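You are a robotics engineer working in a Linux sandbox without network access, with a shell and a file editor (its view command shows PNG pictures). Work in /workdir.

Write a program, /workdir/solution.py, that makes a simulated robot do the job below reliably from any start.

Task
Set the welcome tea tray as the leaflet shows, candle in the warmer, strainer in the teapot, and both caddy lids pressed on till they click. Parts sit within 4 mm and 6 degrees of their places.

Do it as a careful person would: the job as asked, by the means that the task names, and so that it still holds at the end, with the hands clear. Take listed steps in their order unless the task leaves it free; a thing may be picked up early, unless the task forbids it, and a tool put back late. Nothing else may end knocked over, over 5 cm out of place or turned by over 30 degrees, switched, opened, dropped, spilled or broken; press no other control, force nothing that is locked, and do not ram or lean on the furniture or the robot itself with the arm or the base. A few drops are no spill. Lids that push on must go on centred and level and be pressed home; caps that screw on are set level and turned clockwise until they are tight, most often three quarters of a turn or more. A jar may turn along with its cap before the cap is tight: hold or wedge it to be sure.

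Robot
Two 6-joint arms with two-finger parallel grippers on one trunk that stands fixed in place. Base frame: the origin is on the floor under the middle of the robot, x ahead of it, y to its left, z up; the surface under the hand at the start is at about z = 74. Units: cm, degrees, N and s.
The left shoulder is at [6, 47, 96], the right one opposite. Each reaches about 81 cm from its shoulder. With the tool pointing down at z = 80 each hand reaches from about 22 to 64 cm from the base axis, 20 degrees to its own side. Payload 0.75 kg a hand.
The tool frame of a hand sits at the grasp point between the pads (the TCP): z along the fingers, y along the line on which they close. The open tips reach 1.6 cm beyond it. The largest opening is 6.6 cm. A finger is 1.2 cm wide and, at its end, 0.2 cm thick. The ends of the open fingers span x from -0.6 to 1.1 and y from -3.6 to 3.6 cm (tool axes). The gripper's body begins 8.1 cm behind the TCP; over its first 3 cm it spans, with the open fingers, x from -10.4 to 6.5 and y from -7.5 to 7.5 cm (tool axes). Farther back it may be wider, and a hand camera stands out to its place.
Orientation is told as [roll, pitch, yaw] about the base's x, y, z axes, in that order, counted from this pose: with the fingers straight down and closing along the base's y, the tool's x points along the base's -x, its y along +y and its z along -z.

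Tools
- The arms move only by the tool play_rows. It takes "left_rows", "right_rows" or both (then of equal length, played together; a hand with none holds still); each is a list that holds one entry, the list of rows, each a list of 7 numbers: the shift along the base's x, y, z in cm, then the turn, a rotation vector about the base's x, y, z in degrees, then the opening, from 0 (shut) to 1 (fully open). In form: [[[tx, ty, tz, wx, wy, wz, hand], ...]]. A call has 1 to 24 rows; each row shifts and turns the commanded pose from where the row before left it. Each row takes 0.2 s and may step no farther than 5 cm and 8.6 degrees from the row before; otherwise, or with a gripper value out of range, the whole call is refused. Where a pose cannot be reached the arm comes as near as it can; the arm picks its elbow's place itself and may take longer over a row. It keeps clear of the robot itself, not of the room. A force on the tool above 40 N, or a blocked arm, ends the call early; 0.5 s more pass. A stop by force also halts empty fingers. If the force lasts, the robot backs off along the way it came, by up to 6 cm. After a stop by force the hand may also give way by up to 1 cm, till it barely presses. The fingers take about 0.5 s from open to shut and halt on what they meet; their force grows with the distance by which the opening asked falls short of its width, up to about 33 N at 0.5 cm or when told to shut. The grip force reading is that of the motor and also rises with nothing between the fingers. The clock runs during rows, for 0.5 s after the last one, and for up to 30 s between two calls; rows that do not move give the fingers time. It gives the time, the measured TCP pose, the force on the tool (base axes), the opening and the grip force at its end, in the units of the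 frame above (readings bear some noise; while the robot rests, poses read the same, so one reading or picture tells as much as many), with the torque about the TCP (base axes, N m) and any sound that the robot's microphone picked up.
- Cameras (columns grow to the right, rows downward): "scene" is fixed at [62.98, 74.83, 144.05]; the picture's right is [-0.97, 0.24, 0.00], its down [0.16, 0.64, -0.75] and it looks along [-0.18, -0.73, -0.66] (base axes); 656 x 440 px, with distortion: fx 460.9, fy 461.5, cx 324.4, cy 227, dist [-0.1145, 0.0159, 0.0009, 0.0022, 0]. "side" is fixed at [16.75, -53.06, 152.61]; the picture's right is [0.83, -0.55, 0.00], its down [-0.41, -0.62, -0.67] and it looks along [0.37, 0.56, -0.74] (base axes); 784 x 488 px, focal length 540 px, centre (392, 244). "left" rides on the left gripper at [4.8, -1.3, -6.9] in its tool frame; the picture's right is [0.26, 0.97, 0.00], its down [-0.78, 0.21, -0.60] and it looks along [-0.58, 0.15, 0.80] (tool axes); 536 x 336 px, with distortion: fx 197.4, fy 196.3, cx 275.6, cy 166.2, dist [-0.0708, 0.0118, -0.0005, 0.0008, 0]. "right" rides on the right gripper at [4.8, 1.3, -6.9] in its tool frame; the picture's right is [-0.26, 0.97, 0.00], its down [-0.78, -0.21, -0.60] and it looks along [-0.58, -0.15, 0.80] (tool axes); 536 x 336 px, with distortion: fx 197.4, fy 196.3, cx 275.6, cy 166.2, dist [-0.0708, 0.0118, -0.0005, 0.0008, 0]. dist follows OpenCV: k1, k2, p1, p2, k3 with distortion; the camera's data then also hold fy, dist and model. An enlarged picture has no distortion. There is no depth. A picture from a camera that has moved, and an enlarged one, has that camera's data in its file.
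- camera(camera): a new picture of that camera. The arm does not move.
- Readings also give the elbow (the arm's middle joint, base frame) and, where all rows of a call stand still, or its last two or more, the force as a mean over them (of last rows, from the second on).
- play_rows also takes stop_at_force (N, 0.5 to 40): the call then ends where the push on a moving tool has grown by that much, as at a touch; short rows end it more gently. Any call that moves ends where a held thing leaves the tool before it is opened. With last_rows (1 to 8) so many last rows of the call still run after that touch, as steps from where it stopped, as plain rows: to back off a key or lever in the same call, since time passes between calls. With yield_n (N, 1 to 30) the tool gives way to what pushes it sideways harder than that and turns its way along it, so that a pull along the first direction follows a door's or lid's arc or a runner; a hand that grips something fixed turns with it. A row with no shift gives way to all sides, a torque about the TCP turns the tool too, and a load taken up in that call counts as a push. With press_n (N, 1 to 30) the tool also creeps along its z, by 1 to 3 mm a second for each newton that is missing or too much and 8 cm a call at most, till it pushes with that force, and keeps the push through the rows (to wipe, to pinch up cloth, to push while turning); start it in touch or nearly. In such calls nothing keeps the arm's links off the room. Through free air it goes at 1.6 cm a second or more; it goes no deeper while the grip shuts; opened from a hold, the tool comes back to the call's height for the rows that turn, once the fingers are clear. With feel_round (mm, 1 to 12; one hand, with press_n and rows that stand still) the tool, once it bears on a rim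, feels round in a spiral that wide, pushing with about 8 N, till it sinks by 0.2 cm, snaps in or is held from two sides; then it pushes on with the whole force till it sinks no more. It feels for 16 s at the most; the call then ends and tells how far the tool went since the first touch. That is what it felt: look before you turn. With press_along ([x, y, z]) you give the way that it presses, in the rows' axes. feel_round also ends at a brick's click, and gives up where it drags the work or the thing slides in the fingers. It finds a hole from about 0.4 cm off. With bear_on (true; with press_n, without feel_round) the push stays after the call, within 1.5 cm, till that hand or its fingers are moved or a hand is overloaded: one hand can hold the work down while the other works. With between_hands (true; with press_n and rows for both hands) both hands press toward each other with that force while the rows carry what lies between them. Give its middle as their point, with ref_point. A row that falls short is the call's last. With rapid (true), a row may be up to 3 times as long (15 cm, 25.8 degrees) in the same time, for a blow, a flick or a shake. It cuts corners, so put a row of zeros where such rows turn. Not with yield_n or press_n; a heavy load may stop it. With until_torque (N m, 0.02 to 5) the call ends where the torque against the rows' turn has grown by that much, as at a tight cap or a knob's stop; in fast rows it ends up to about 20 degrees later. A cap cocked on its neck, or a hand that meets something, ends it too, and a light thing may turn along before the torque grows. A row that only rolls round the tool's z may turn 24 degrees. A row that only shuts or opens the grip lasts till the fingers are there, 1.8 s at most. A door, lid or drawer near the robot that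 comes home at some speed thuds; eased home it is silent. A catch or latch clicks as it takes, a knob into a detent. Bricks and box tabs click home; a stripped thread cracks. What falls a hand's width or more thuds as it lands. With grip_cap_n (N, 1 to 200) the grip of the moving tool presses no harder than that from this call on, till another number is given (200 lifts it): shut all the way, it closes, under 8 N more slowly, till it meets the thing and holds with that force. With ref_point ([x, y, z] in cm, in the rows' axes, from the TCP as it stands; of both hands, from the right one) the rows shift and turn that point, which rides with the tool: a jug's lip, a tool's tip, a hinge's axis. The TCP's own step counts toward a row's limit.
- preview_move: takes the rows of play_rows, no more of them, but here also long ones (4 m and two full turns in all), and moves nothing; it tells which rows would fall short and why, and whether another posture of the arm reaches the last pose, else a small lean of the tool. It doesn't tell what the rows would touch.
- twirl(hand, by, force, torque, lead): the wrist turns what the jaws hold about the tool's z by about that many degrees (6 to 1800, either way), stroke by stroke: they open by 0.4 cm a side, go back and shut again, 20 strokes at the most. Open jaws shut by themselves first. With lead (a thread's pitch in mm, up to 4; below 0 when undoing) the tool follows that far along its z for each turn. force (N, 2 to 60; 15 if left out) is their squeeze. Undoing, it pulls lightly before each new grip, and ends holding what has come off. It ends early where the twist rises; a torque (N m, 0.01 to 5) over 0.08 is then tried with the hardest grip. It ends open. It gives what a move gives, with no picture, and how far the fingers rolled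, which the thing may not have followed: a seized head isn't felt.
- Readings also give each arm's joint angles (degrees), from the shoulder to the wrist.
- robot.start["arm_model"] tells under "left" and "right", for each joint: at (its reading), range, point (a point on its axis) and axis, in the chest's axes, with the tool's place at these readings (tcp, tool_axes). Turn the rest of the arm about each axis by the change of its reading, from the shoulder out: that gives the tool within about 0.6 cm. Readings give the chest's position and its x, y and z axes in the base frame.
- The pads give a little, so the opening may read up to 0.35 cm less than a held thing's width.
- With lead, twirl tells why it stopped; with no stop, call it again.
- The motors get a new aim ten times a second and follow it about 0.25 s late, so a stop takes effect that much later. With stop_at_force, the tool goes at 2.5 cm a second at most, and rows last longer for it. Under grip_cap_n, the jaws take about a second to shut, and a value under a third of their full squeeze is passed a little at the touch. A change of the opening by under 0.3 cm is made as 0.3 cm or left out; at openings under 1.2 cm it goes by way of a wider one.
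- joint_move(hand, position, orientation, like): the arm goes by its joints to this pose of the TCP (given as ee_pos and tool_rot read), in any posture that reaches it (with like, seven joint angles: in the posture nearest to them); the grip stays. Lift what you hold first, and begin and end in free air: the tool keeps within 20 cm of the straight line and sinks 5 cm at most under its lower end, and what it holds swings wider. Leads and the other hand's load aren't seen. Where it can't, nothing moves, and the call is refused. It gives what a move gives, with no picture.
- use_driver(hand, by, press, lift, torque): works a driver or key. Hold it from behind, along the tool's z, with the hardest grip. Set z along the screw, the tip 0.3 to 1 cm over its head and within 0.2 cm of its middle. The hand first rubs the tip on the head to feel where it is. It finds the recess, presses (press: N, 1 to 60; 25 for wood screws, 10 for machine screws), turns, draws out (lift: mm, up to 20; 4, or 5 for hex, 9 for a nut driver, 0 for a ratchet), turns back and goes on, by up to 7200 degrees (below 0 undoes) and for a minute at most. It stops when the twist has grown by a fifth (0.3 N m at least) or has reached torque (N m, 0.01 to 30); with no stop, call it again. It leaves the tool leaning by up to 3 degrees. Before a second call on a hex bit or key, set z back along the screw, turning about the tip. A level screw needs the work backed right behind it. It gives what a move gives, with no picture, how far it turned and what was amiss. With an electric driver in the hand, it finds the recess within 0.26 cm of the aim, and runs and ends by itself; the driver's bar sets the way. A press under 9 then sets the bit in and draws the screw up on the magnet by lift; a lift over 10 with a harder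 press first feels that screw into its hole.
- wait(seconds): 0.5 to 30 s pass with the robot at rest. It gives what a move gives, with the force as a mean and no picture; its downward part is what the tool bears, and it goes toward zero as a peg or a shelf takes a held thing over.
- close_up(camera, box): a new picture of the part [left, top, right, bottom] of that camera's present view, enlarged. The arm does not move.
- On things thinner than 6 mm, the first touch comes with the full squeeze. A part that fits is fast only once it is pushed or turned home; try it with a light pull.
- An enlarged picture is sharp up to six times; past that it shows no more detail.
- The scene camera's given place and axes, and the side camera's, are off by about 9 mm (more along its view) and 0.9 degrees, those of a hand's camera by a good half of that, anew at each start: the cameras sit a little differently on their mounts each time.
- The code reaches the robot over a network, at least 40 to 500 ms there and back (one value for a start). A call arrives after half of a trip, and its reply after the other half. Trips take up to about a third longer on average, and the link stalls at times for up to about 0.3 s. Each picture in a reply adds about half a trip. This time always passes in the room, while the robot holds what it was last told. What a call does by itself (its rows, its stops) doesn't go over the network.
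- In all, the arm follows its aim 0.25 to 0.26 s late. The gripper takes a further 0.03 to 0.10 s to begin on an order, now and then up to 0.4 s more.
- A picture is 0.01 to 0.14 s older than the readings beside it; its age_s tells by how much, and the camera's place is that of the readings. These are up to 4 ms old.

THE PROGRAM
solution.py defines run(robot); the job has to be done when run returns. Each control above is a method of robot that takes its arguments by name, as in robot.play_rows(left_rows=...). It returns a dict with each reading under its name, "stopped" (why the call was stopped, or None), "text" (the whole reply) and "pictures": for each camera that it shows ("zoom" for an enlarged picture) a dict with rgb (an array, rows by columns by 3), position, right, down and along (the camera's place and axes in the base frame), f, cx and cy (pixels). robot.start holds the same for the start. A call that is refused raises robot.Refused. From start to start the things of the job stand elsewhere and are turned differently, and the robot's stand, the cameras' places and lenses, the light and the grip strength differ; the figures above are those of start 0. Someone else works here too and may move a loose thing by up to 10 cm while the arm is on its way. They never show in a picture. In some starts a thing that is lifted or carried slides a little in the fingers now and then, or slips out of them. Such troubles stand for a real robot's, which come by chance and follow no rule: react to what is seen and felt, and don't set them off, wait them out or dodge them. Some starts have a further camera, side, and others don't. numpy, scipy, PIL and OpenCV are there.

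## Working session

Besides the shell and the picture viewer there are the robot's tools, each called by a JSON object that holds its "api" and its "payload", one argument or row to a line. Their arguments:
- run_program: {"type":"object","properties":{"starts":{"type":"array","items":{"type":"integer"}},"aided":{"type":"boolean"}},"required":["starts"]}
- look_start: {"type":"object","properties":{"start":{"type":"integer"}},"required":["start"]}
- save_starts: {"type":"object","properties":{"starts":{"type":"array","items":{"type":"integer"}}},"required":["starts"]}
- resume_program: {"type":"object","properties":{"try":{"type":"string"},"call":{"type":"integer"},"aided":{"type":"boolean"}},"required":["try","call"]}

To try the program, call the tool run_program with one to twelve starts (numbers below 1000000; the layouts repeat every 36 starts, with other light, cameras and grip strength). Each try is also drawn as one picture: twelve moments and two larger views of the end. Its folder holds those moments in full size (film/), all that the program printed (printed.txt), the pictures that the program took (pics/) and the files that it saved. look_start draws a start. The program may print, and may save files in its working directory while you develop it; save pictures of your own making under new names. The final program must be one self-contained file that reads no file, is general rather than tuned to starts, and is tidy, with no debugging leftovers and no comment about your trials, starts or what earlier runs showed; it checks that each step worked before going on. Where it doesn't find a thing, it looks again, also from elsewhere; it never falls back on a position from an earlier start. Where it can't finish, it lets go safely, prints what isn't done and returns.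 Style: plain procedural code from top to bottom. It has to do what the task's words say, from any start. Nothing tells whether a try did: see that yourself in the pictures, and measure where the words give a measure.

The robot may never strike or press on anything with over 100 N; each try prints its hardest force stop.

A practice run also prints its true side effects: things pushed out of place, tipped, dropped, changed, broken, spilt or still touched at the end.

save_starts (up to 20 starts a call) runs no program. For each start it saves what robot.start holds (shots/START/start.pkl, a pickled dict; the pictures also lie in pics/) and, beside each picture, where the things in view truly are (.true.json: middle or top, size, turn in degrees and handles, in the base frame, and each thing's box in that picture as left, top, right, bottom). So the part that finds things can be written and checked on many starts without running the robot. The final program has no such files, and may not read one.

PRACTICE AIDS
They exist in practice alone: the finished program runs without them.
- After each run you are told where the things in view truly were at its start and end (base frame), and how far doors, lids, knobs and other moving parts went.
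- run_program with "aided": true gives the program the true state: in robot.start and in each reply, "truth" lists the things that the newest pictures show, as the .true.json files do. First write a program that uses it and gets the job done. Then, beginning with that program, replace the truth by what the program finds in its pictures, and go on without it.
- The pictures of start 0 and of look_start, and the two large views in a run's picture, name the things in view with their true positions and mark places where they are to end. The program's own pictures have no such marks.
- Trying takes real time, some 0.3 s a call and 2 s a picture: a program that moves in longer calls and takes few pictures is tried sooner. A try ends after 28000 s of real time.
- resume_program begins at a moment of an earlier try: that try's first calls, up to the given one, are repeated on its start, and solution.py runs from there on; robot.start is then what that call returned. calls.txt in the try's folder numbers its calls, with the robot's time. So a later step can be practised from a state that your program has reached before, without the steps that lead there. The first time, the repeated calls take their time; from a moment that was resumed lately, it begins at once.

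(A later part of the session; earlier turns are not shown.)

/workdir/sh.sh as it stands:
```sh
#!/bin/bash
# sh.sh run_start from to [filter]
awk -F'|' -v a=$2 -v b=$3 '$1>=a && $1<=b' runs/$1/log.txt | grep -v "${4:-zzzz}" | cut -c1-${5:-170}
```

{"api": "run_program", "payload": {
  "starts": [154,159,161,165,167,168,170,173,175,178,151,149]
}}

```text
start 154: the program ran to its end; ended at 811 s after 448 calls; force stops 1, the hardest at 40 N; side effects: none; picture: runs/018_start154/film.png
truly, at the start (base frame, cm): welcome tea tray middle [50.8, 11.0, 75.0], turned -90.0 degrees; teapot warmer middle [31.5, 38.9, 76.1], turned -127.0 degrees; warmer candle middle [35.2, 19.2, 74.8], turned -112.0 degrees; steel warmer ring middle [45.4, 33.0, 74.8], turned 83.0 degrees; green teapot middle [57.8, 35.7, 77.7], turned 91.0 degrees; tea strainer middle [33.2, 11.3, 76.5], turned -106.0 degrees; teapot lid middle [31.8, -3.2, 75.5], turned 148.0 degrees; white tea cup middle [59.9, -14.6, 76.6], turned 51.0 degrees; white tea cup middle [72.4, -16.8, 76.6], turned -138.0 degrees; milk portion middle [30.3, -18.2, 75.2], turned -64.0 degrees; milk portion middle [37.9, -25.1, 75.2], turned 57.0 degrees; green tea caddy middle [49.8, -20.9, 77.0], turned -7.0 degrees; red tea caddy middle [65.5, 11.1, 77.0], turned 113.0 degrees; caddy lid middle [39.0, -15.8, 74.8], turned 158.0 degrees; caddy lid middle [47.3, -10.4, 74.8], turned -154.0 degrees; leaf sprig middle [40.3, 52.0, 76.4], turned -90.0 degrees
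truly, at the end (base frame, cm): welcome tea tray middle [50.8, 11.0, 75.0], turned -90.0 degrees; teapot warmer middle [54.5, 19.0, 76.7], turned -86.0 degrees; warmer candle middle [54.5, 19.1, 75.8], turned -7.0 degrees; steel warmer ring middle [54.6, 19.0, 79.0], turned 41.0 degrees; green teapot middle [54.2, 18.8, 82.7], turned -150.0 degrees; tea strainer middle [54.5, 19.0, 84.9], turned -75.0 degrees; teapot lid middle [54.6, 19.1, 88.3], turned 139.0 degrees; white tea cup middle [45.6, 9.0, 77.2], turned 77.0 degrees; white tea cup middle [45.6, 1.2, 77.3], turned -67.0 degrees; milk portion middle [44.7, 21.7, 75.9], turned -68.0 degrees; milk portion middle [44.5, 16.2, 75.9], turned -136.0 degrees; green tea caddy middle [55.8, 7.9, 77.6], turned 42.0 degrees; red tea caddy middle [55.7, 1.1, 77.6], turned 89.0 degrees; caddy lid middle [55.7, 1.1, 80.3], turned 175.0 degrees; caddy lid middle [55.8, 8.0, 80.3], turned -93.0 degrees; leaf sprig middle [40.3, 52.0, 76.4], turned -90.0 degrees
the warmer is not where it was
the left arm was stopped in row 6 (left hand): the force on the tool passed its limit at 40 N (the readings are from after the stop); the commanded pose is now the measured one
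The tray is set.

start 159: the program ran to its end; ended at 706 s after 420 calls; force stops 0; side effects: none; picture: runs/018_start159/film.png
truly, at the start (base frame, cm): welcome tea tray middle [54.5, 3.0, 75.0], turned -91.0 degrees; teapot warmer middle [32.8, 24.4, 76.1], turned -160.0 degrees; warmer candle middle [28.3, 9.8, 74.8], turned 110.0 degrees; steel warmer ring middle [48.8, 29.1, 74.8], turned 6.0 degrees; green teapot middle [60.7, 28.3, 77.7], turned 90.0 degrees; tea strainer middle [33.3, -3.0, 76.5], turned -173.0 degrees; teapot lid middle [28.3, -17.7, 75.5], turned 51.0 degrees; white tea cup middle [59.3, -22.6, 76.6], turned 100.0 degrees; white tea cup middle [71.3, -31.1, 76.6], turned 5.0 degrees; milk portion middle [54.7, -31.3, 75.2], turned -167.0 degrees; milk portion middle [37.1, 5.3, 75.2], turned -166.0 degrees; green tea caddy middle [41.9, -24.5, 77.0], turned -32.0 degrees; red tea caddy middle [36.3, -11.5, 77.0], turned -172.0 degrees; caddy lid middle [31.2, -29.8, 74.8], turned 123.0 degrees; caddy lid middle [47.4, -34.4, 74.8], turned -165.0 degrees; thin red candle middle [39.3, -44.0, 77.9], turned 90.0 degrees
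truly, at the end (base frame, cm): welcome tea tray middle [54.5, 3.0, 75.0], turned -91.0 degrees; teapot warmer middle [58.3, 10.9, 76.7], turned -105.0 degrees; warmer candle middle [58.3, 11.0, 75.8], turned -137.0 degrees; steel warmer ring middle [58.2, 10.8, 79.0], turned -38.0 degrees; green teapot middle [57.7, 10.5, 82.7], turned -150.0 degrees; tea strainer middle [58.2, 10.9, 84.9], turned -149.0 degrees; teapot lid middle [58.2, 11.0, 88.3], turned 131.0 degrees; white tea cup middle [49.3, 1.1, 77.2], turned 119.0 degrees; white tea cup middle [49.1, -6.7, 77.2], turned 39.0 degrees; milk portion middle [48.5, 8.4, 75.9], turned -127.0 degrees; milk portion middle [48.6, 14.0, 75.9], turned -173.0 degrees; green tea caddy middle [59.4, -0.1, 77.6], turned -141.0 degrees; red tea caddy middle [59.3, -7.1, 77.6], turned -165.0 degrees; caddy lid middle [59.3, -7.1, 80.3], turned -121.0 degrees; caddy lid middle [59.4, -0.1, 80.3], turned -41.0 degrees; thin red candle middle [39.3, -44.0, 77.9], turned 90.0 degrees
the red is not where it was
The tray is set.

start 161: the program ran to its end; ended at 672 s after 423 calls; force stops 0; side effects: none; picture: runs/018_start161/film.png
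truly, at the start (base frame, cm): welcome tea tray middle [54.3, 2.5, 75.0], turned -88.0 degrees; teapot warmer middle [33.5, 30.0, 76.1], turned -78.0 degrees; warmer candle middle [28.7, 11.5, 74.8], turned -13.0 degrees; steel warmer ring middle [50.2, 25.7, 74.8], turned 106.0 degrees; green teapot middle [68.5, 28.4, 77.7], turned 95.0 degrees; tea strainer middle [34.8, 19.2, 76.5], turned -91.0 degrees; teapot lid middle [32.0, -6.1, 75.5], turned -47.0 degrees; white tea cup middle [60.9, -19.6, 76.6], turned -113.0 degrees; white tea cup middle [50.8, -18.5, 76.6], turned -174.0 degrees; milk portion middle [31.7, -17.8, 75.2], turned 21.0 degrees; milk portion middle [50.5, -32.2, 75.2], turned -89.0 degrees; green tea caddy middle [42.1, -26.7, 77.0], turned 141.0 degrees; red tea caddy middle [32.6, 4.6, 77.0], turned 115.0 degrees; caddy lid middle [41.7, -36.0, 74.8], turned -79.0 degrees; caddy lid middle [33.6, -26.5, 74.8], turned -50.0 degrees; leaf sprig middle [34.3, 42.0, 76.4], turned -96.0 degrees
truly, at the end (base frame, cm): welcome tea tray middle [54.4, 2.4, 75.0], turned -88.0 degrees; teapot warmer middle [57.8, 10.6, 76.7], turned -129.0 degrees; warmer candle middle [57.8, 10.6, 75.8], turned 94.0 degrees; steel warmer ring middle [57.7, 10.6, 79.0], turned 69.0 degrees; green teapot middle [57.2, 10.3, 82.7], turned -148.0 degrees; tea strainer middle [57.7, 10.5, 84.9], turned -72.0 degrees; teapot lid middle [57.8, 10.6, 88.3], turned -15.0 degrees; white tea cup middle [49.5, -7.5, 77.2], turned -100.0 degrees; white tea cup middle [49.2, 0.3, 77.2], turned -157.0 degrees; milk portion middle [47.8, 13.1, 75.9], turned 13.0 degrees; milk portion middle [48.1, 7.5, 75.9], turned -2.0 degrees; green tea caddy middle [59.4, -0.4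, 77.6], turned -85.0 degrees; red tea caddy middle [59.7, -7.4, 77.6], turned 83.0 degrees; caddy lid middle [59.4, -0.4, 80.3], turned 63.0 degrees; caddy lid middle [59.7, -7.4, 80.3], turned 57.0 degrees; thin red candle middle [39.3, -44.0, 77.9], turned 90.0 degrees
the strainer is not where it was
the right arm was stopped in row 7 (right hand): the held thing left the tool; the commanded pose is now the measured one
The tray is set.

start 165: the program ran to its end; ended at 615 s after 405 calls; force stops 0; side effects: none; picture: runs/018_start165/film.png
truly, at the start (base frame, cm): welcome tea tray middle [56.1, 2.9, 75.0], turned -91.0 degrees; teapot warmer middle [30.2, 28.1, 76.1], turned -53.0 degrees; warmer candle middle [37.4, 17.6, 74.8], turned 70.0 degrees; steel warmer ring middle [46.6, 30.4, 74.8], turned -12.0 degrees; green teapot middle [59.3, 27.5, 77.7], turned 90.0 degrees; tea strainer middle [36.9, 1.3, 76.5], turned -83.0 degrees; teapot lid middle [49.6, -17.9, 75.5], turned -95.0 degrees; white tea cup middle [60.9, -23.3, 76.6], turned -117.0 degrees; white tea cup middle [40.0, -20.4, 76.6], turned -17.0 degrees; milk portion middle [36.2, -13.3, 75.2], turned 174.0 degrees; milk portion middle [39.3, 11.1, 75.2], turned 7.0 degrees; green tea caddy middle [41.9, -33.8, 77.0], turned 159.0 degrees; red tea caddy middle [75.2, -31.1, 77.0], turned -71.0 degrees; caddy lid middle [31.1, -31.2, 74.8], turned 2.0 degrees; caddy lid middle [54.3, -34.5, 74.8], turned -97.0 degrees; thin red candle middle [39.3, -44.0, 77.9], turned 90.0 degrees
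truly, at the end (base frame, cm): welcome tea tray middle [54.3, 1.5, 75.0], turned -91.0 degrees; teapot warmer middle [58.1, 9.4, 76.7], turned 47.0 degrees; warmer candle middle [58.2, 9.4, 75.8], turned 84.0 degrees; steel warmer ring middle [58.1, 9.4, 79.0], turned -57.0 degrees; green teapot middle [57.6, 9.3, 82.7], turned -150.0 degrees; tea strainer middle [58.0, 9.5, 84.9], turned -59.0 degrees; teapot lid middle [58.0, 9.4, 88.3], turned -31.0 degrees; white tea cup middle [49.1, -0.4, 77.2], turned -93.0 degrees; white tea cup middle [49.0, -8.2, 77.2], turned -18.0 degrees; milk portion middle [48.2, 6.8, 75.9], turned -173.0 degrees; milk portion middle [48.3, 12.4, 75.9], turned 1.0 degrees; green tea caddy middle [59.3, -1.6, 77.6], turned -60.0 degrees; red tea caddy middle [59.3, -8.5, 77.6], turned -47.0 degrees; caddy lid middle [59.3, -8.5, 80.3], turned 115.0 degrees; caddy lid middle [59.3, -1.6, 80.3], turned 12.0 degrees; thin red candle middle [39.3, -44.0, 77.9], turned 90.0 degrees
the teapot is not where it was
The tray is set.

start 167: the program ran to its end; ended at 777 s after 526 calls; force stops 0; side effects: none; picture: runs/018_start167/film.png
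truly, at the start (base frame, cm): welcome tea tray middle [54.6, 3.2, 75.0], turned -90.0 degrees; teapot warmer middle [33.1, 34.2, 76.1], turned -33.0 degrees; warmer candle middle [31.6, 10.3, 74.8], turned 21.0 degrees; steel warmer ring middle [46.1, 25.2, 74.8], turned 92.0 degrees; green teapot middle [60.5, 30.1, 77.7], turned 99.0 degrees; tea strainer middle [30.4, -0.9, 76.5], turned 85.0 degrees; teapot lid middle [30.3, -21.5, 75.5], turned 14.0 degrees; white tea cup middle [75.3, -22.6, 76.6], turned 56.0 degrees; white tea cup middle [62.2, -26.5, 76.6], turned 174.0 degrees; milk portion middle [34.0, -8.6, 75.2], turned -81.0 degrees; milk portion middle [61.5, -16.6, 75.2], turned 102.0 degrees; green tea caddy middle [49.4, -27.9, 77.0], turned 59.0 degrees; red tea caddy middle [41.9, -29.4, 77.0], turned -29.0 degrees; caddy lid middle [31.1, -32.2, 74.8], turned -149.0 degrees; caddy lid middle [47.8, -19.9, 74.8], turned -30.0 degrees; thin red candle middle [39.3, -39.0, 77.9], turned 90.0 degrees
truly, at the end (base frame, cm): welcome tea tray middle [54.7, 3.1, 75.0], turned -90.0 degrees; teapot warmer middle [58.3, 11.1, 76.7], turned -109.0 degrees; warmer candle middle [58.4, 11.0, 75.8], turned 44.0 degrees; steel warmer ring middle [58.2, 11.1, 79.0], turned 115.0 degrees; green teapot middle [57.7, 10.9, 82.7], turned -148.0 degrees; tea strainer middle [58.3, 11.1, 84.9], turned 149.0 degrees; teapot lid middle [58.4, 11.0, 88.3], turned 46.0 degrees; white tea cup middle [49.4, -6.7, 77.2], turned 139.0 degrees; white tea cup middle [49.5, 1.1, 77.2], turned -177.0 degrees; milk portion middle [48.5, 14.0, 75.9], turned -55.0 degrees; milk portion middle [48.6, 8.4, 75.9], turned 157.0 degrees; green tea caddy middle [59.6, 0.1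, 77.6], turned -178.0 degrees; red tea caddy middle [59.7, -6.9, 77.6], turned 75.0 degrees; caddy lid middle [59.7, -6.9, 80.3], turned -35.0 degrees; caddy lid middle [59.6, 0.1, 80.3], turned 59.0 degrees; thin red candle middle [39.3, -39.0, 77.9], turned 90.0 degrees
the lid is not where it was
The tray is set.

start 168: the program ran to its end; ended at 604 s after 382 calls; force stops 1, the hardest at 40 N; side effects: none; picture: runs/018_start168/film.png
truly, at the start (base frame, cm): welcome tea tray middle [54.0, 1.7, 75.0], turned -90.0 degrees; teapot warmer middle [33.5, 30.4, 76.1], turned -99.0 degrees; warmer candle middle [33.4, 13.2, 74.8], turned 82.0 degrees; steel warmer ring middle [45.3, 25.0, 74.8], turned 94.0 degrees; green teapot middle [57.7, 26.7, 77.7], turned -88.0 degrees; tea strainer middle [32.6, 4.1, 76.5], turned 63.0 degrees; teapot lid middle [30.3, -5.1, 75.5], turned -97.0 degrees; white tea cup middle [70.5, -26.0, 76.6], turned 10.0 degrees; white tea cup middle [52.5, -21.5, 76.6], turned -138.0 degrees; milk portion middle [34.7, -32.6, 75.2], turned 93.0 degrees; milk portion middle [42.4, -27.7, 75.2], turned 110.0 degrees; green tea caddy middle [35.0, -25.8, 77.0], turned -91.0 degrees; red tea caddy middle [37.8, -10.8, 77.0], turned 15.0 degrees; caddy lid middle [49.5, -35.7, 74.8], turned 176.0 degrees; caddy lid middle [57.0, -33.4, 74.8], turned -72.0 degrees; thin red candle middle [39.3, -44.0, 77.9], turned 90.0 degrees
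truly, at the end (base frame, cm): welcome tea tray middle [54.0, 1.7, 75.0], turned -90.0 degrees; teapot warmer middle [57.7, 9.6, 76.7], turned -153.0 degrees; warmer candle middle [57.8, 9.7, 75.8], turned 96.0 degrees; steel warmer ring middle [57.7, 9.6, 79.0], turned 111.0 degrees; green teapot middle [57.2, 9.2, 82.7], turned -151.0 degrees; tea strainer middle [57.7, 9.6, 84.9], turned 96.0 degrees; teapot lid middle [57.8, 9.7, 88.3], turned -23.0 degrees; white tea cup middle [48.8, -8.1, 77.2], turned 29.0 degrees; white tea cup middle [48.8, -0.3, 77.2], turned -124.0 degrees; milk portion middle [47.8, 7.0, 75.9], turned -162.0 degrees; milk portion middle [47.9, 12.5, 75.9], turned -130.0 degrees; green tea caddy middle [59.0, -1.4, 77.6], turned 20.0 degrees; red tea caddy middle [59.0, -8.3, 77.6], turned 9.0 degrees; caddy lid middle [59.0, -1.4, 80.3], turned -64.0 degrees; caddy lid middle [59.0, -8.3, 80.3], turned -7.0 degrees; thin red candle middle [39.3, -44.0, 77.9], turned 90.0 degrees
the right arm was stopped in row 6 (right hand): the force on the tool passed its limit at 40 N (the readings are from after the stop); the commanded pose is now the measured one
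The tray is set.

start 170: the program ran to its end; ended at 665 s after 351 calls; force stops 0; side effects: none; picture: runs/018_start170/film.png
truly, at the start (base frame, cm): welcome tea tray middle [50.7, 0.9, 75.0], turned -87.0 degrees; teapot warmer middle [33.6, 25.3, 76.1], turned -122.0 degrees; warmer candle middle [29.2, 9.6, 74.8], turned -144.0 degrees; steel warmer ring middle [47.0, 27.7, 74.8], turned 86.0 degrees; green teapot middle [58.7, 25.7, 77.7], turned 92.0 degrees; tea strainer middle [38.6, -20.7, 76.5], turned 31.0 degrees; teapot lid middle [49.5, -19.0, 75.5], turned -174.0 degrees; white tea cup middle [68.1, -20.3, 76.6], turned 23.0 degrees; white tea cup middle [53.5, -27.0, 76.6], turned 103.0 degrees; milk portion middle [30.6, 0.1, 75.2], turned -40.0 degrees; milk portion middle [33.0, -30.0, 75.2], turned -143.0 degrees; green tea caddy middle [39.6, -37.4, 77.0], turned 109.0 degrees; red tea caddy middle [30.5, -13.4, 77.0], turned 95.0 degrees; caddy lid middle [29.7, -22.8, 74.8], turned -3.0 degrees; caddy lid middle [66.4, -31.3, 74.8], turned 170.0 degrees; leaf sprig middle [34.3, 42.0, 76.4], turned -96.0 degrees
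truly, at the end (base frame, cm): welcome tea tray middle [50.7, 0.9, 75.0], turned -87.0 degrees; teapot warmer middle [54.0, 9.0, 76.7], turned -176.0 degrees; warmer candle middle [54.1, 9.0, 75.8], turned -44.0 degrees; steel warmer ring middle [54.0, 8.9, 79.0], turned 123.0 degrees; green teapot middle [53.5, 8.6, 82.7], turned -146.0 degrees; tea strainer middle [53.9, 8.8, 84.9], turned -57.0 degrees; teapot lid middle [53.8, 8.7, 88.3], turned -77.0 degrees; white tea cup middle [46.0, -9.2, 77.2], turned 45.0 degrees; white tea cup middle [45.6, -1.4, 77.2], turned 131.0 degrees; milk portion middle [44.0, 11.4, 75.9], turned -62.0 degrees; milk portion middle [44.3, 5.7, 75.9], turned 88.0 degrees; green tea caddy middle [55.8, -1.9, 77.6], turned -128.0 degrees; red tea caddy middle [56.2, -8.8, 77.6], turned 10.0 degrees; caddy lid middle [56.2, -8.8, 80.3], turned -94.0 degrees; caddy lid middle [55.8, -1.9, 80.3], turned -159.0 degrees; thin red candle middle [39.3, -44.0, 77.9], turned 90.0 degrees
the ring is not where it was
The tray is set.

start 173: the program ran to its end; ended at 739 s after 408 calls; force stops 0; side effects: none; picture: runs/018_start173/film.png
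truly, at the start (base frame, cm): welcome tea tray middle [54.9, 4.6, 75.0], turned -84.0 degrees; teapot warmer middle [32.4, 32.7, 76.1], turned -127.0 degrees; warmer candle middle [33.1, 20.1, 74.8], turned 70.0 degrees; steel warmer ring middle [46.6, 31.7, 74.8], turned 118.0 degrees; green teapot middle [66.2, 32.8, 77.7], turned 173.0 degrees; tea strainer middle [35.8, -1.2, 76.5], turned -88.0 degrees; teapot lid middle [33.2, -11.0, 75.5], turned -89.0 degrees; white tea cup middle [50.1, -31.4, 76.6], turned -104.0 degrees; white tea cup middle [68.7, -26.0, 76.6], turned 8.0 degrees; milk portion middle [39.9, -23.1, 75.2], turned 153.0 degrees; milk portion middle [41.6, -15.6, 75.2], turned 169.0 degrees; green tea caddy middle [58.5, -17.5, 77.0], turned 58.0 degrees; red tea caddy middle [32.1, -20.3, 77.0], turned -40.0 degrees; caddy lid middle [49.3, -21.1, 74.8], turned -169.0 degrees; caddy lid middle [39.4, -30.0, 74.8], turned 8.0 degrees; thin red candle middle [39.3, -39.0, 77.9], turned 90.0 degrees
truly, at the end (base frame, cm): welcome tea tray middle [54.9, 4.6, 75.0], turned -84.0 degrees; teapot warmer middle [57.6, 12.9, 76.7], turned 173.0 degrees; steel warmer ring middle [57.7, 13.0, 79.0], turned 80.0 degrees; green teapot middle [57.3, 12.6, 82.7], turned -144.0 degrees; tea strainer middle [57.7, 12.9, 84.9], turned -64.0 degrees; teapot lid middle [57.8, 12.9, 88.3], turned -85.0 degrees; white tea cup middle [50.6, -5.7, 77.2], turned 10.0 degrees; white tea cup middle [49.9, 2.1, 77.2], turned 23.0 degrees; milk portion middle [48.2, 9.2, 75.9], turned -141.0 degrees; milk portion middle [47.7, 14.7, 75.9], turned -161.0 degrees; green tea caddy middle [60.2, 2.1, 77.6], turned 129.0 degrees; red tea caddy middle [60.7,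 -4.9, 77.6], turned 85.0 degrees; caddy lid middle [60.7, -4.9, 80.3], turned -103.0 degrees; caddy lid middle [60.2, 2.1, 80.3], turned 103.0 degrees; thin red candle middle [39.3, -39.0, 77.9], turned 90.0 degrees; leaf sprig middle [40.3, 47.0, 76.4], turned -90.0 degrees
The tray is set.

start 175: the program ran to its end; ended at 619 s after 372 calls; force stops 0; side effects: none; picture: runs/018_start175/film.png
truly, at the start (base frame, cm): welcome tea tray middle [51.2, 2.6, 75.0], turned -94.0 degrees; teapot warmer middle [31.0, 19.7, 76.1], turned -51.0 degrees; warmer candle middle [31.5, -18.2, 74.8], turned 98.0 degrees; steel warmer ring middle [46.9, 28.0, 74.8], turned 146.0 degrees; green teapot middle [61.0, 28.1, 77.7], turned 85.0 degrees; tea strainer middle [33.4, 7.6, 76.5], turned 25.0 degrees; teapot lid middle [31.9, -2.1, 75.5], turned 90.0 degrees; white tea cup middle [73.4, -25.1, 76.6], turned 26.0 degrees; white tea cup middle [48.9, -31.5, 76.6], turned 75.0 degrees; milk portion middle [29.2, -24.3, 75.2], turned -147.0 degrees; milk portion middle [31.7, -34.1, 75.2], turned -155.0 degrees; green tea caddy middle [42.9, -18.7, 77.0], turned -14.0 degrees; red tea caddy middle [58.3, -34.1, 77.0], turned -7.0 degrees; caddy lid middle [66.9, -16.6, 74.8], turned -10.0 degrees; caddy lid middle [38.5, -27.1, 74.8], turned -76.0 degrees; thin red candle middle [39.3, -44.0, 77.9], turned 90.0 degrees
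truly, at the end (base frame, cm): welcome tea tray middle [51.2, 2.6, 75.0], turned -94.0 degrees; teapot warmer middle [55.3, 10.4, 76.7], turned 32.0 degrees; warmer candle middle [55.2, 10.5, 75.8], turned 34.0 degrees; steel warmer ring middle [55.3, 10.4, 79.0], turned 106.0 degrees; green teapot middle [54.9, 10.2, 82.7], turned -153.0 degrees; tea strainer middle [55.4, 10.4, 84.9], turned 61.0 degrees; teapot lid middle [55.5, 10.4, 88.3], turned 147.0 degrees; white tea cup middle [45.4, -6.8, 77.2], turned 26.0 degrees; white tea cup middle [45.9, 1.0, 77.2], turned 101.0 degrees; milk portion middle [45.8, 13.9, 75.9], turned -101.0 degrees; milk portion middle [45.4, 8.3, 75.9], turned -49.0 degrees; green tea caddy middle [56.0, -0.7, 77.6], turned 56.0 degrees; red tea caddy middle [55.5, -7.7, 77.6], turned 27.0 degrees; caddy lid middle [56.0, -0.7, 80.3], turned 11.0 degrees; caddy lid middle [55.5, -7.7, 80.3], turned -36.0 degrees; thin red candle middle [39.3, -44.0, 77.9], turned 90.0 degrees
The tray is set.

start 178: the program ran to its end; ended at 553 s after 347 calls; force stops 0; side effects: none; picture: runs/018_start178/film.png
truly, at the start (base frame, cm): welcome tea tray middle [51.1, 1.3, 75.0], turned -87.0 degrees; teapot warmer middle [31.7, 28.3, 76.1], turned -32.0 degrees; warmer candle middle [29.2, 17.1, 74.8], turned -35.0 degrees; steel warmer ring middle [46.3, 26.7, 74.8], turned 42.0 degrees; green teapot middle [59.3, 27.6, 77.7], turned 90.0 degrees; tea strainer middle [33.6, 8.4, 76.5], turned -82.0 degrees; teapot lid middle [34.4, -13.9, 75.5], turned 37.0 degrees; white tea cup middle [56.1, -19.6, 76.6], turned 99.0 degrees; white tea cup middle [69.7, -25.1, 76.6], turned -61.0 degrees; milk portion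 middle [37.5, -29.6, 75.2], turned -59.0 degrees; milk portion middle [34.8, -0.4, 75.2], turned 138.0 degrees; green tea caddy middle [46.9, -18.7, 77.0], turned 160.0 degrees; red tea caddy middle [36.4, -22.2, 77.0], turned -82.0 degrees; caddy lid middle [30.6, -28.7, 74.8], turned -179.0 degrees; caddy lid middle [67.7, -36.1, 74.8], turned 99.0 degrees; thin red candle middle [39.3, -44.0, 77.9], turned 90.0 degrees
truly, at the end (base frame, cm): welcome tea tray middle [51.1, 1.3, 75.0], turned -87.0 degrees; teapot warmer middle [54.2, 9.6, 76.7], turned -118.0 degrees; warmer candle middle [54.3, 9.5, 75.8], turned 72.0 degrees; steel warmer ring middle [54.1, 9.6, 79.0], turned -1.0 degrees; green teapot middle [53.7, 9.3, 82.7], turned -147.0 degrees; tea strainer middle [54.3, 9.4, 84.9], turned -57.0 degrees; teapot lid middle [54.3, 9.3, 88.3], turned 64.0 degrees; white tea cup middle [46.0, -0.9, 77.2], turned 122.0 degrees; white tea cup middle [46.4, -8.7, 77.2], turned -43.0 degrees; milk portion middle [44.7, 6.3, 75.9], turned 23.0 degrees; milk portion middle [44.4, 11.8, 75.9], turned 151.0 degrees; green tea caddy middle [56.2, -1.4, 77.6], turned -177.0 degrees; red tea caddy middle [56.6, -8.5, 77.6], turned -63.0 degrees; caddy lid middle [56.2, -1.4, 80.3], turned -51.0 degrees; caddy lid middle [56.6, -8.5, 80.3], turned 180.0 degrees; thin red candle middle [39.3, -44.0, 77.9], turned 90.0 degrees
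the teapot is not where it was
The tray is set.

start 151: the program ran to its end; ended at 580 s after 379 calls; force stops 0; side effects: none; picture: runs/018_start151/film.png
truly, at the start (base frame, cm): welcome tea tray middle [50.7, 1.1, 75.0], turned -86.0 degrees; teapot warmer middle [34.7, 26.2, 76.1], turned 14.0 degrees; warmer candle middle [32.5, 11.9, 74.8], turned -139.0 degrees; steel warmer ring middle [47.9, 26.2, 74.8], turned 105.0 degrees; green teapot middle [62.8, 26.8, 77.7], turned 96.0 degrees; tea strainer middle [30.8, 4.2, 76.5], turned 88.0 degrees; teapot lid middle [34.9, -4.5, 75.5], turned 7.0 degrees; white tea cup middle [57.1, -26.4, 76.6], turned -4.0 degrees; white tea cup middle [64.5, -35.0, 76.6], turned -24.0 degrees; milk portion middle [32.8, -26.1, 75.2], turned 141.0 degrees; milk portion middle [28.0, -4.1, 75.2], turned -52.0 degrees; green tea caddy middle [31.8, -15.5, 77.0], turned -17.0 degrees; red tea caddy middle [45.0, -22.0, 77.0], turned -176.0 degrees; caddy lid middle [39.5, -34.7, 74.8], turned 87.0 degrees; caddy lid middle [52.2, -35.1, 74.8], turned -83.0 degrees; thin red candle middle [39.3, -44.0, 77.9], turned 90.0 degrees
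truly, at the end (base frame, cm): welcome tea tray middle [50.7, 1.1, 75.0], turned -86.0 degrees; teapot warmer middle [53.8, 9.3, 76.7], turned 75.0 degrees; warmer candle middle [53.8, 9.3, 75.8], turned -110.0 degrees; steel warmer ring middle [53.9, 9.2, 79.0], turned 51.0 degrees; green teapot middle [53.6, 8.9, 82.7], turned -146.0 degrees; tea strainer middle [54.1, 9.2, 84.9], turned 157.0 degrees; teapot lid middle [54.0, 9.3, 88.3], turned 35.0 degrees; white tea cup middle [45.6, -1.2, 77.2], turned 18.0 degrees; white tea cup middle [46.1, -9.0, 77.2], turned -6.0 degrees; milk portion middle [44.1, 6.0, 75.9], turned 15.0 degrees; milk portion middle [43.9, 11.6, 75.9], turned 56.0 degrees; green tea caddy middle [55.8, -1.6, 77.6], turned -114.0 degrees; red tea caddy middle [56.3, -8.6, 77.6], turned -176.0 degrees; caddy lid middle [56.3, -8.6, 80.3], turned -170.0 degrees; caddy lid middle [55.8, -1.6, 80.3], turned 10.0 degrees; thin red candle middle [39.3, -44.0, 77.9], turned 90.0 degrees
the hand does not get at the teapot
The tray is set.

start 149: the program ran to its end; ended at 764 s after 431 calls; force stops 0; side effects: none; picture: runs/018_start149/film.png
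truly, at the start (base frame, cm): welcome tea tray middle [55.6, 13.0, 75.0], turned -87.0 degrees; teapot warmer middle [37.1, 36.0, 76.1], turned 116.0 degrees; warmer candle middle [36.5, 25.1, 74.8], turned -136.0 degrees; steel warmer ring middle [52.2, 35.6, 74.8], turned 176.0 degrees; green teapot middle [64.3, 37.5, 77.7], turned 90.0 degrees; tea strainer middle [35.9, 15.2, 76.5], turned 73.0 degrees; teapot lid middle [35.6, 5.6, 75.5], turned -32.0 degrees; white tea cup middle [72.7, -16.8, 76.6], turned -6.0 degrees; white tea cup middle [57.2, -23.0, 76.6], turned 115.0 degrees; milk portion middle [36.0, -3.9, 75.2], turned -113.0 degrees; milk portion middle [71.6, 16.7, 75.2], turned 137.0 degrees; green tea caddy middle [41.5, -12.9, 77.0], turned 23.0 degrees; red tea caddy middle [55.0, -11.2, 77.0], turned -26.0 degrees; caddy lid middle [65.5, -26.5, 74.8], turned -94.0 degrees; caddy lid middle [63.1, -10.0, 74.8], turned -98.0 degrees; thin red candle middle [44.3, -34.0, 77.9], turned 90.0 degrees
truly, at the end (base frame, cm): welcome tea tray middle [55.7, 13.0, 75.0], turned -87.0 degrees; teapot warmer middle [59.0, 21.1, 76.7], turned 56.0 degrees; warmer candle middle [59.1, 21.1, 75.8], turned -134.0 degrees; steel warmer ring middle [59.0, 21.2, 79.0], turned 133.0 degrees; green teapot middle [58.5, 20.9, 82.7], turned -148.0 degrees; tea strainer middle [59.1, 21.2, 84.9], turned 91.0 degrees; teapot lid middle [59.1, 21.3, 88.3], turned -5.0 degrees; white tea cup middle [50.6, 10.7, 77.2], turned 26.0 degrees; white tea cup middle [50.9, 2.9, 77.2], turned -178.0 degrees; milk portion middle [49.4, 17.9, 75.9], turned -81.0 degrees; milk portion middle [49.1, 23.4, 75.9], turned -156.0 degrees; green tea caddy middle [60.8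, 10.2, 77.6], turned 97.0 degrees; red tea caddy middle [61.2, 3.3, 77.6], turned 27.0 degrees; caddy lid middle [61.2, 3.3, 80.3], turned -1.0 degrees; caddy lid middle [60.8, 10.2, 80.3], turned -30.0 degrees; leaf sprig middle [39.3, 52.0, 76.4], turned -96.0 degrees
The tray is set.
```

```bash
cd /workdir; ls runs/018_start173; cat ends.py; python3 stats.py 018 2>&1 | tail -30 | cut -c1-200
```

```text
calls.txt
film
film.png
log.txt
moves.pkl
pics
printed.txt
snaps.pkl
solution.py
# true offsets of the parts from their places in the tray's frame, from the last truth seen of each
import sys,glob; sys.path.insert(0,'/workdir')
from lg import *
from dev import *
for run in sorted(sum([glob.glob(f'runs/{r}_*') for r in sys.argv[1:]],[])):
    S=loadall(run+'/snaps.pkl'); last={}
    for s in S[-3:]:
        by={}
        for t in s['truth'] or []: by.setdefault(t['name'],[]).append(t)
        for k,v in by.items():
            if len(v)>=len(last.get(k,[])): last[k]=v
    if 'welcome tea tray' not in last: print(run,'no truth'); continue
    tr=last['welcome tea tray'][0]; T=upright(*tr['centre'][:2],74,tr['yaw']); out=[]
    things=S[-1]['things']; Te=things['tray']['pose']; T=upright(*tr['centre'][:2],74,np.clip(heading(Te[:,0]),tr['yaw']-.5,tr['yaw']+.5))
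    for n,k in (('teapot warmer','warmer'),('warmer candle','candle'),('steel warmer ring','ring'),('green teapot','teapot'),('tea strainer','strainer'),('teapot lid','lid')):
        if n not in last: continue
        t=last[n][0]; p=np.array(t['centre'])
        if k=='teapot': p=p-0.5*rot('z',t['yaw'])[:,0]
        d=apply(inverse(T),p)[:2]-RECESSES['warmer'][:2]; e=apply(inverse(Te),things[k]['pose'][:3,3])[:2]-RECESSES['warmer'][:2]
        out.append('%s %+.2f %+.2f (%+.2f %+.2f)'%(k[:3],*d,*e)+(' yaw %+.0f'%wrap(t['yaw']-tr['yaw']+60) if k=='teapot' else ''))
    print(run[5:],' '.join(out))
cap       attempts [1, 1, 1, 1, 1, 1, 1, 1, 1, 1, 1, 1, 1, 1, 1, 1, 1, 1, 1, 1, 1, 1, 2, 4] 
    level min 0.74 askew-level max 0.07 off max 0.16 askew z [0.14 0.23] lean max 1.1 | in hand [0.71 0.8  0.84] locate [0.7  0.77 0.82] width [4.62 4.69] sprang [0.75 0.27 0.68]
cup       attempts [1, 1, 1, 1, 1, 1, 1, 1, 1, 1, 1, 1, 1, 1, 1, 1, 1, 1, 1, 1, 1, 2, 2, 2] 
    level min 0.68 askew-level max 0.20 off max 0.10 askew z [-0.14  0.01] lean max 2.7 | in hand [0.59 0.75 0.79] locate [0.67 0.73 0.81] width [5.51 5.69] sprang [0.14 0.14 0.13]
milk      attempts [1, 1, 1, 1, 1, 1, 1, 1, 1, 1, 1, 1, 1, 1, 1, 1, 1, 1, 1, 1, 1, 1, 1, 2] 
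    level min 0.69 askew-level max 0.06 off max 0.21 askew z [-0.01  0.24] lean max 1.6 | in hand [0.64 0.74 0.8 ] locate [0.67 0.71 0.77] width [3.1  3.27] sprang [0.22 0.38 0.31]
start149 cap 1 left tilt 30.0 cost 3.0 10:F13 d0.1 18:F20 d0.1 26:F29 d0.1!
start149 cap 2 left tilt 39.0 cost 3.6 10:F11 d0.1 18:F18 d0.1!
start151 cap 1 right tilt 27.0 cost 2.4 10:F13 d0.2 18:F19 d0.1 26:F27 d0.1!
start151 cap 2 right tilt 18.0 cost 1.5 10:F15 d0.1 18:F22 d0.0 26:F30 d0.0!
start154 cap 1 left tilt 18.0 cost 1.8 10:F14 d0.2 18:F21 d0.1!
start154 cap 2 left tilt 30.0 cost 2.6 10:F11 d0.0 18:F18 d0.1 26:F25 d0.2
start159 cap 1 right tilt 39.0 cost 3.8 10:F11 d0.1 18:F18 d0.1!
start159 cap 2 right tilt 27.0 cost 2.3 10:F12 d0.0 18:F19 d0.1 26:F26 d0.2!
start161 cap 1 right tilt 39.0 cost 3.8 10:F14 d0.0 18:F20 d0.2!
start161 cap 2 right tilt 27.0 cost 2.4 10:F15 d0.1 18:F21 d0.2 26:F27 d0.4!
start165 cap 1 right tilt 36.0 cost 3.2 10:F12 d0.1 18:F18 d0.1 26:F24 d0.2!
start165 cap 2 right tilt 24.0 cost 1.9 10:F12 d0.1 18:F20 d0.0!
start167 cap 1 right tilt 42.0 cost 3.9 10:F11 d0.0 18:F19 d0.1!
start167 cap 2 right tilt 27.0 cost 2.4 10:F12 d0.1 18:F18 d0.2!
start168 cap 2 right tilt 36.0 cost 3.2 10:F11 d0.2 18:F19 d0.1 26:F25 d0.1
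start168 cap 1 right tilt 24.0 cost 1.9 10:F13 d0.2 18:F18 d0.1 26:F26 d0.1!
start170 cap 1 right tilt 27.0 cost 2.3 10:F11 d0.2 18:F18 d0.1 26:F26 d0.1!
start170 cap 2 right tilt 18.0 cost 1.5 10:F13 d0.2 18:F19 d0.0!
start173 cap 2 right tilt 48.0 cost 4.8 10:F13 d0.1 18:F21 d0.3!
start173 cap 1 right tilt 33.0 cost 2.9 10:F11 d0.2 18:F19 d0.1 26:F25 d0.1!
start175 cap 1 right tilt 30.0 cost 2.5 10:F12 d0.1 18:F19 d0.0 26:F27 d0.1!
start175 cap 2 right tilt 18.0 cost 1.4 10:F12 d0.2 18:F19 d0.2 26:F26 d0.1!
start178 cap 1 right tilt 30.0 cost 2.4 10:F13 d0.2!
start178 cap 2 right tilt 18.0 cost 1.5 10:F10 d0.1!
```

```bash
cd /workdir; for s in 154 159 161 165 167 168 170 173 175 178 151 149; do echo "== $s: $(grep -E '^[0-9]+\|(TROUBLE|find |tray to)|spot True|lost True|LOST|   first' runs/018_start$s/log.txt | cut -c1-60 | sed 's/TROUBLE the/T/; s/  */ /g' | tr '\n' ';')"; done
```

```text
== 154: 32| LOST warmer 0.11 303;32|T warmer is not where it was;33|find warmer left [31.75 39.43 74.00];105| first red 1.8 -> inf;105|red -> red left cost 7.8 tilt 33 spot True;215|green -> green right cost 7.2 tilt 9 spot True;336|T left arm was stopped in row 6 (left hand): t;404|milk 1 -> milk 2 right cost 5.9 tilt 6 spot True;
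== 159: 130| seat teapot lost True;130|find teapot left [58.16 11.45 79.18];228| LOST red 0.08 107;228|T red is not where it was;229|find red right [ 36.39 -11.10 74.01];380|milk 1 -> milk 2 right cost 5.4 tilt 3 spot True;
== 161: 123|teapot -> teapot left cost 7.3 tilt 24 spot True;160| LOST strainer 0.13 170;160|T strainer is not where it was;161|find strainer left [35.01 19.29 74.00];210|T right arm was stopped in row 7 (right hand):;211|find green right [ 42.76 -26.86 74.00];
== 165: 30|tray to [-1.91 -1.10 0.00 0.00 0.00 0.00] [] [];46|find tray right [54.28 1.05 74.00];115| LOST teapot 0.15 139;115|T teapot is not where it was;116|find teapot left [59.38 26.72 74.02];118|teapot -> teapot left cost 6.7 tilt 12 spot True;178|lid -> lid right cost 5.7 tilt 6 spot True;
== 167: 188| seat strainer lost True;188|find strainer left [58.84 10.95 82.55];190|find teapot left [59.19 10.66 79.14];216|lid -> lid right cost 5.8 tilt 3 spot True;235| LOST lid 0.09 140;235|T lid is not where it was;236|find lid left [33.15 0.85 74.09];256| seat lid lost True;256|find lid left [59.28 10.60 87.03];483|milk 1 -> milk 2 right cost 6.0 tilt 24 spot True;
== 168: 249|T right arm was stopped in row 6 (right hand):;
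== 170: 70| LOST ring 0.08 360;70|T ring is not where it was;71|find ring left [47.43 27.52 74.00];
== 173: 332|milk 2 -> milk 1 right cost 5.4 tilt 12 spot True;366|milk 1 -> milk 2 right cost 5.6 tilt 12 spot True;
== 175: 51|candle -> candle right cost 8.1 tilt 0 spot True;303|milk 2 -> milk 1 right cost 5.4 tilt 0 spot True;
== 178: 104| LOST teapot 0.16 140;104|T teapot is not where it was;105|find teapot left [59.88 26.21 74.01];
== 151: 108|T hand does not get at the teapot;
== 149: 30| first milk 1 2.8 -> inf;30|milk 1 -> milk 1 left cost 9.5 tilt 48 spot True;166| first place red 1.7 -> 2.7;236|cap 1 -> cap 1 right cost 9.8 tilt 33 spot True;289|cap 2 -> cap 2 right cost 25.7 tilt 30 spot True;
```

```bash
cd /workdir; ./sh.sh 018_start154 325 345 xxx 230; echo; ./sh.sh 018_start168 243 256 xxx 230; echo; ./sh.sh 018_start151 100 125 xxx 200; echo; ./sh.sh 018_start167 160 262 "recognise|locate|lower from" 150
```

```text
326|   let go level 0.83 [0.07 0.00 0.17] askew 0.84 [0.04 0.02 0.20] lean 0.5 turn 0.0
326|   seat cap 2 lost False
326|press cap 2 left tilt 30.0 cost 2.6
328|   locate 0.78 [-0.01  0.00  0.01 -0.02  0.00  0.00]
333|   push 10 [-0.3, 0.4, 11.3] drift [ 0.02 -0.01  0.16] dq [-0.15  0.37 -0.73  0.39  0.59 -0.11] []
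334|   push 18 [5.1, -4.4, 17.8] drift [-0.02  0.09  0.12] dq [-0.28  0.49 -1.01  0.70  1.11 -0.02] []
335|   push 26 [4.8, -4.9, 25.1] drift [-0.10  0.18  0.15] dq [-0.31  0.31 -0.78  0.81  1.31 -0.09] []
336|      >> stopped in row 6 (left hand): the force on the tool passed its limit at 40 N (the readings are from after the stop); the commanded pose is now the measured one ['heard: snap', 'stops so far: 1, the hardest at 40 N', '
336|TROUBLE the left arm was stopped in row 6 (left hand): the force on the tool passed its limit at 40 N (the readings are from after the stop); the commanded pose is now the measured one
337|      >> None ['stops so far: 1, the hardest at 40 N']
338|      >> None ['stops so far: 1, the hardest at 40 N']
338|cup 1 -> cup 1 right cost 3.0 tilt 36 spot False
339|      >> None ['stops so far: 1, the hardest at 40 N']
340|      >> None ['stops so far: 1, the hardest at 40 N']
341|   locate 0.81 [ 0.01  0.00 -0.00 -0.02 -0.03  0.00]
342|      >> None ['stops so far: 1, the hardest at 40 N']
343|      >> None ['stops so far: 1, the hardest at 40 N']
344|      >> None ['stops so far: 1, the hardest at 40 N']
345|      >> None ['stops so far: 1, the hardest at 40 N']

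246|   push 10 [-3.1, -2.8, 10.7] drift [0.16 0.08 0.24] dq [-0.03  0.46 -0.99  0.59  0.85 -0.33] []
247|   push 18 [12.6, 9.6, 18.6] drift [ 0.11 -0.01  0.18] dq [ 0.01  0.33 -0.68  0.31  0.84 -0.11] []
248|   push 26 [6.3, 6.1, 24.7] drift [-0.00 -0.07  0.17] dq [ 0.02  0.31 -0.80  0.37  1.42 -0.24] []
249|      >> stopped in row 6 (right hand): the force on the tool passed its limit at 40 N (the readings are from after the stop); the commanded pose is now the measured one ['heard: snap', 'stops so far: 1, the hardest at 40 N', 
249|TROUBLE the right arm was stopped in row 6 (right hand): the force on the tool passed its limit at 40 N (the readings are from after the stop); the commanded pose is now the measured one
250|      >> None ['stops so far: 1, the hardest at 40 N']
251|      >> None ['stops so far: 1, the hardest at 40 N']
251|cap 1 -> cap 2 right cost 3.1 tilt 24 spot False
252|      >> None ['stops so far: 1, the hardest at 40 N']
253|      >> None ['stops so far: 1, the hardest at 40 N']
254|      >> None ['stops so far: 1, the hardest at 40 N']
255|   locate 0.76 [-0.00  0.00  0.00  0.01 -0.00 -0.00]
256|      >> None ['stops so far: 1, the hardest at 40 N']

100|   locate 0.75 [-0.00  0.00  0.01 -0.02 -0.00 -0.41]
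105|   locate 0.76 [ 0.00 -0.00  0.01 -0.03 -0.03 -0.36]
108|TROUBLE the hand does not get at the teapot
110|teapot -> teapot left cost 4.0 tilt 24 spot False
112|   locate 0.75 [-0.02  0.01  0.01 -0.02  0.01  0.63]
117|   locate 0.76 [-0.00 -0.00  0.00 -0.01  0.00  0.33]
118|   grip miss [-0.08  0.01 -0.12] width 5.86
119|  set down teapot teapot [53.96  9.42 79.11] lean 0
122|   in hand 0.73 [ 0.19  0.03  0.20 -0.34  0.40 -0.71]
124|   in hand 0.72 [-0.04 -0.01  0.04  0.15 -0.22  0.02]

160|   lower from [-0.02  0.02  1.14] to -0.45 left [0.07 0.01 0.03]
161|   in hand 0.72 [ 0.05 -0.02 -0.02  0.32  0.49  0.43]
161|   down? [-0.08 -0.02  0.11] highest 0.18 lean 1.5
162|   sprang [-0.20 -0.06 -0.21] 5
164|   let go level 0.76 [0.06 0.08 0.08] askew 0.75 [0.05 0.07 0.10] lean 0.2 turn 0.5
164|   seat teapot lost False
164|strainer -> strainer left cost 2.8 tilt 24 spot False
166|   locate 0.67 [-0.00  0.00  0.00  0.01 -0.02 -0.00]
170|   locate 0.70 [ 0.00  0.00 -0.00  0.02 -0.03  0.00]
171|   grip miss [-0.04  0.06  0.03] width 4.77
172|  set down strainer strainer [59.20 10.69 82.53] lean 0
174|   in hand 0.64 [ 0.16  0.05 -0.05 -0.04  0.67 -0.18]
176|   in hand 0.65 [-0.01  0.01 -0.00 -0.12 -0.08  0.05]
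181|   lower from [-0.12  0.14  4.08] to 3.10 left [-0.02 -0.14  3.53]
182|   lower from [-0.12  0.14  4.08] to -0.15 left [ 0.02 -0.18  0.31]
183|   lower from [-0.12  0.14  4.08] to -0.45 left [ 0.20 -0.22  0.06]
184|   in hand 0.63 [-0.05  0.00  0.05  0.07 -0.38 -0.01]
184|   down? [ 0.26 -0.19  0.02] highest 0.08 lean 1.6
185|   centre [ 0.28 -0.16 -0.00] -> [-0.33  0.30 -0.01]
186|   sprang [-0.13 -0.01  0.10] 5
188|   let go level 0.69 [-0.33  0.18 -0.07] askew 0.69 [-0.35  0.17 -0.08] lean 0.6 turn 0.0
188|   seat strainer lost True
188|find strainer left [58.84 10.95 82.55]
190|   recognise level 0.66 [58.86 10.82 82.55] lean 1 True
190|   recognise askew 0.70 [58.89 10.88 82.42] lean 1
190|   recognise level 0.45 [71.50  6.14 74.00] lean 0 False
190|   recognise askew 0.52 [71.41  6.40 74.07] lean 7
190|   recognise askew 0.55 [69.13  7.30 75.57] lean 9
190|find teapot left [59.19 10.66 79.14]
192|   recognise level 0.61 [59.10 10.67 79.13] lean 0 True
192|   recognise askew 0.64 [58.91 10.59 79.18] lean 1
192|strainer -> strainer left cost 3.1 tilt 27 spot False
194|   locate 0.68 [ 0.00 -0.00 -0.00  0.01  0.00  0.00]
199|   locate 0.74 [ 0.02 -0.01 -0.01  0.02  0.01 -0.00]
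200|   grip miss [-0.11  0.15 -0.08] width 4.77
201|  set down strainer strainer [59.00 10.70 82.54] lean 0
203|   in hand 0.66 [ 0.02  0.01 -0.03  0.21  0.57 -0.42]
205|   in hand 0.64 [ 0.00 -0.03 -0.01  0.27 -0.02 -0.14]
210|   lower from [ 0.08 -0.01  4.83] to 3.10 left [ 0.05 -0.12  3.17]
211|   lower from [ 0.08 -0.01  4.83] to -0.15 left [-0.05  0.02 -0.04]
212|   in hand 0.67 [-0.01  0.05 -0.00 -0.48 -0.01  0.24]
212|   down? [-0.04  0.09 -0.02] highest 0.00 lean 0.5
213|   centre [-0.22  0.21 -0.00] -> [-0.22  0.11 -0.03]
214|   sprang [-0.04  0.01  0.08] 5
216|   let go level 0.70 [-0.07 -0.05 -0.05] askew 0.71 [-0.05 -0.07 -0.07] lean 0.1 turn 0.0
216|   seat strainer lost False
216|lid -> lid right cost 5.8 tilt 3 spot True
219|   locate 0.75 [-0.00 -0.00  0.00  0.01 -0.01  0.00]
222|   locate 0.76 [ 0.00  0.00 -0.00  0.00 -0.01 -0.00]
223|   grip miss [ 0.10  0.04 -0.09] width 1.44
224|  set down lid None [33.50  1.00 74.00] lean 0
226|   in hand 0.74 [-0.04 -0.06  0.00  0.12 -0.37 -0.18]
228|   lower from [-0.19 -0.07  0.29] to -0.15 left [-0.13  0.06  0.13]
229|   in hand 0.77 [-0.00  0.01 -0.01 -0.12  0.01  0.01]
229|   down? [-0.22  0.06  0.14] highest 0.18 lean 1.2
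230|   sprang [ 0.11  0.02 -0.07] 5
232|   let go level 0.79 [-0.13 -0.17  0.09] askew 0.79 [-0.13 -0.18  0.15] lean 0.4 turn 0.0
232|   seat None lost False
232|lid -> lid left cost 2.0 tilt 24 spot False
235|   LOST lid 0.09 140
235|   locate 0.18 [ 1.88  0.24  0.00 -0.00  0.00 -0.00]
235|TROUBLE the lid is not where it was
236|find lid left [33.15  0.85 74.09]
238|   recognise level 0.15 [32.90  0.30 74.09] lean 0 False
238|   recognise askew 0.17 [33.06 -0.65 74.26] lean 7
238|   recognise level 0.69 [40.19 -2.50 74.00] lean 0 False
238|   recognise askew 0.70 [40.24 -2.52 73.99] lean 2
238|   recognise askew 0.67 [39.88 -2.34 74.58] lean 0
238|lid -> lid left cost 2.0 tilt 24 spot False
240|   locate 0.69 [-0.01  0.01  0.02 -0.01 -0.00  0.00]
243|   locate 0.76 [-0.01  0.00  0.01  0.01 -0.03  0.00]
244|   grip miss [0.14 0.03 0.08] width 1.48
245|  set down lid lid [58.93 10.69 86.83] lean 0
247|   in hand 0.75 [-0.03  0.03 -0.02 -0.07 -0.13  0.10]
249|   in hand 0.77 [ 0.02 -0.01 -0.02  0.18  0.25 -0.08]
251|   lower from [-0.06 -0.01  1.15] to -0.15 left [ 0.15  0.03 -0.08]
252|   in hand 0.68 [ 0.02  0.01 -0.01  0.08  0.55 -0.02]
252|   down? [0.05 0.03 0.01] highest 0.03 lean 0.4
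253|   centre [-0.16  0.13 -0.00] -> [ 0.09 -0.03  0.22]
254|   sprang [-0.07 -0.00  0.01] 5
256|   let go level 0.64 [ 0.34 -0.13  0.04] askew 0.65 [ 0.37 -0.14  0.02] lean 0.4 turn 0.0
256|   seat lid lost True
256|find lid left [59.28 10.60 87.03]
258|   recognise level 0.64 [59.03 10.73 87.01] lean 0 True
258|   recognise askew 0.67 [59.18 10.65 86.87] lean 1
258|   recognise askew 0.40 [59.14  3.74 75.61] lean 4
258|green -> green right cost 4.8 tilt 42 spot False
261|   locate 0.75 [-0.00  0.01  0.01 -0.03 -0.03 -0.00]
```

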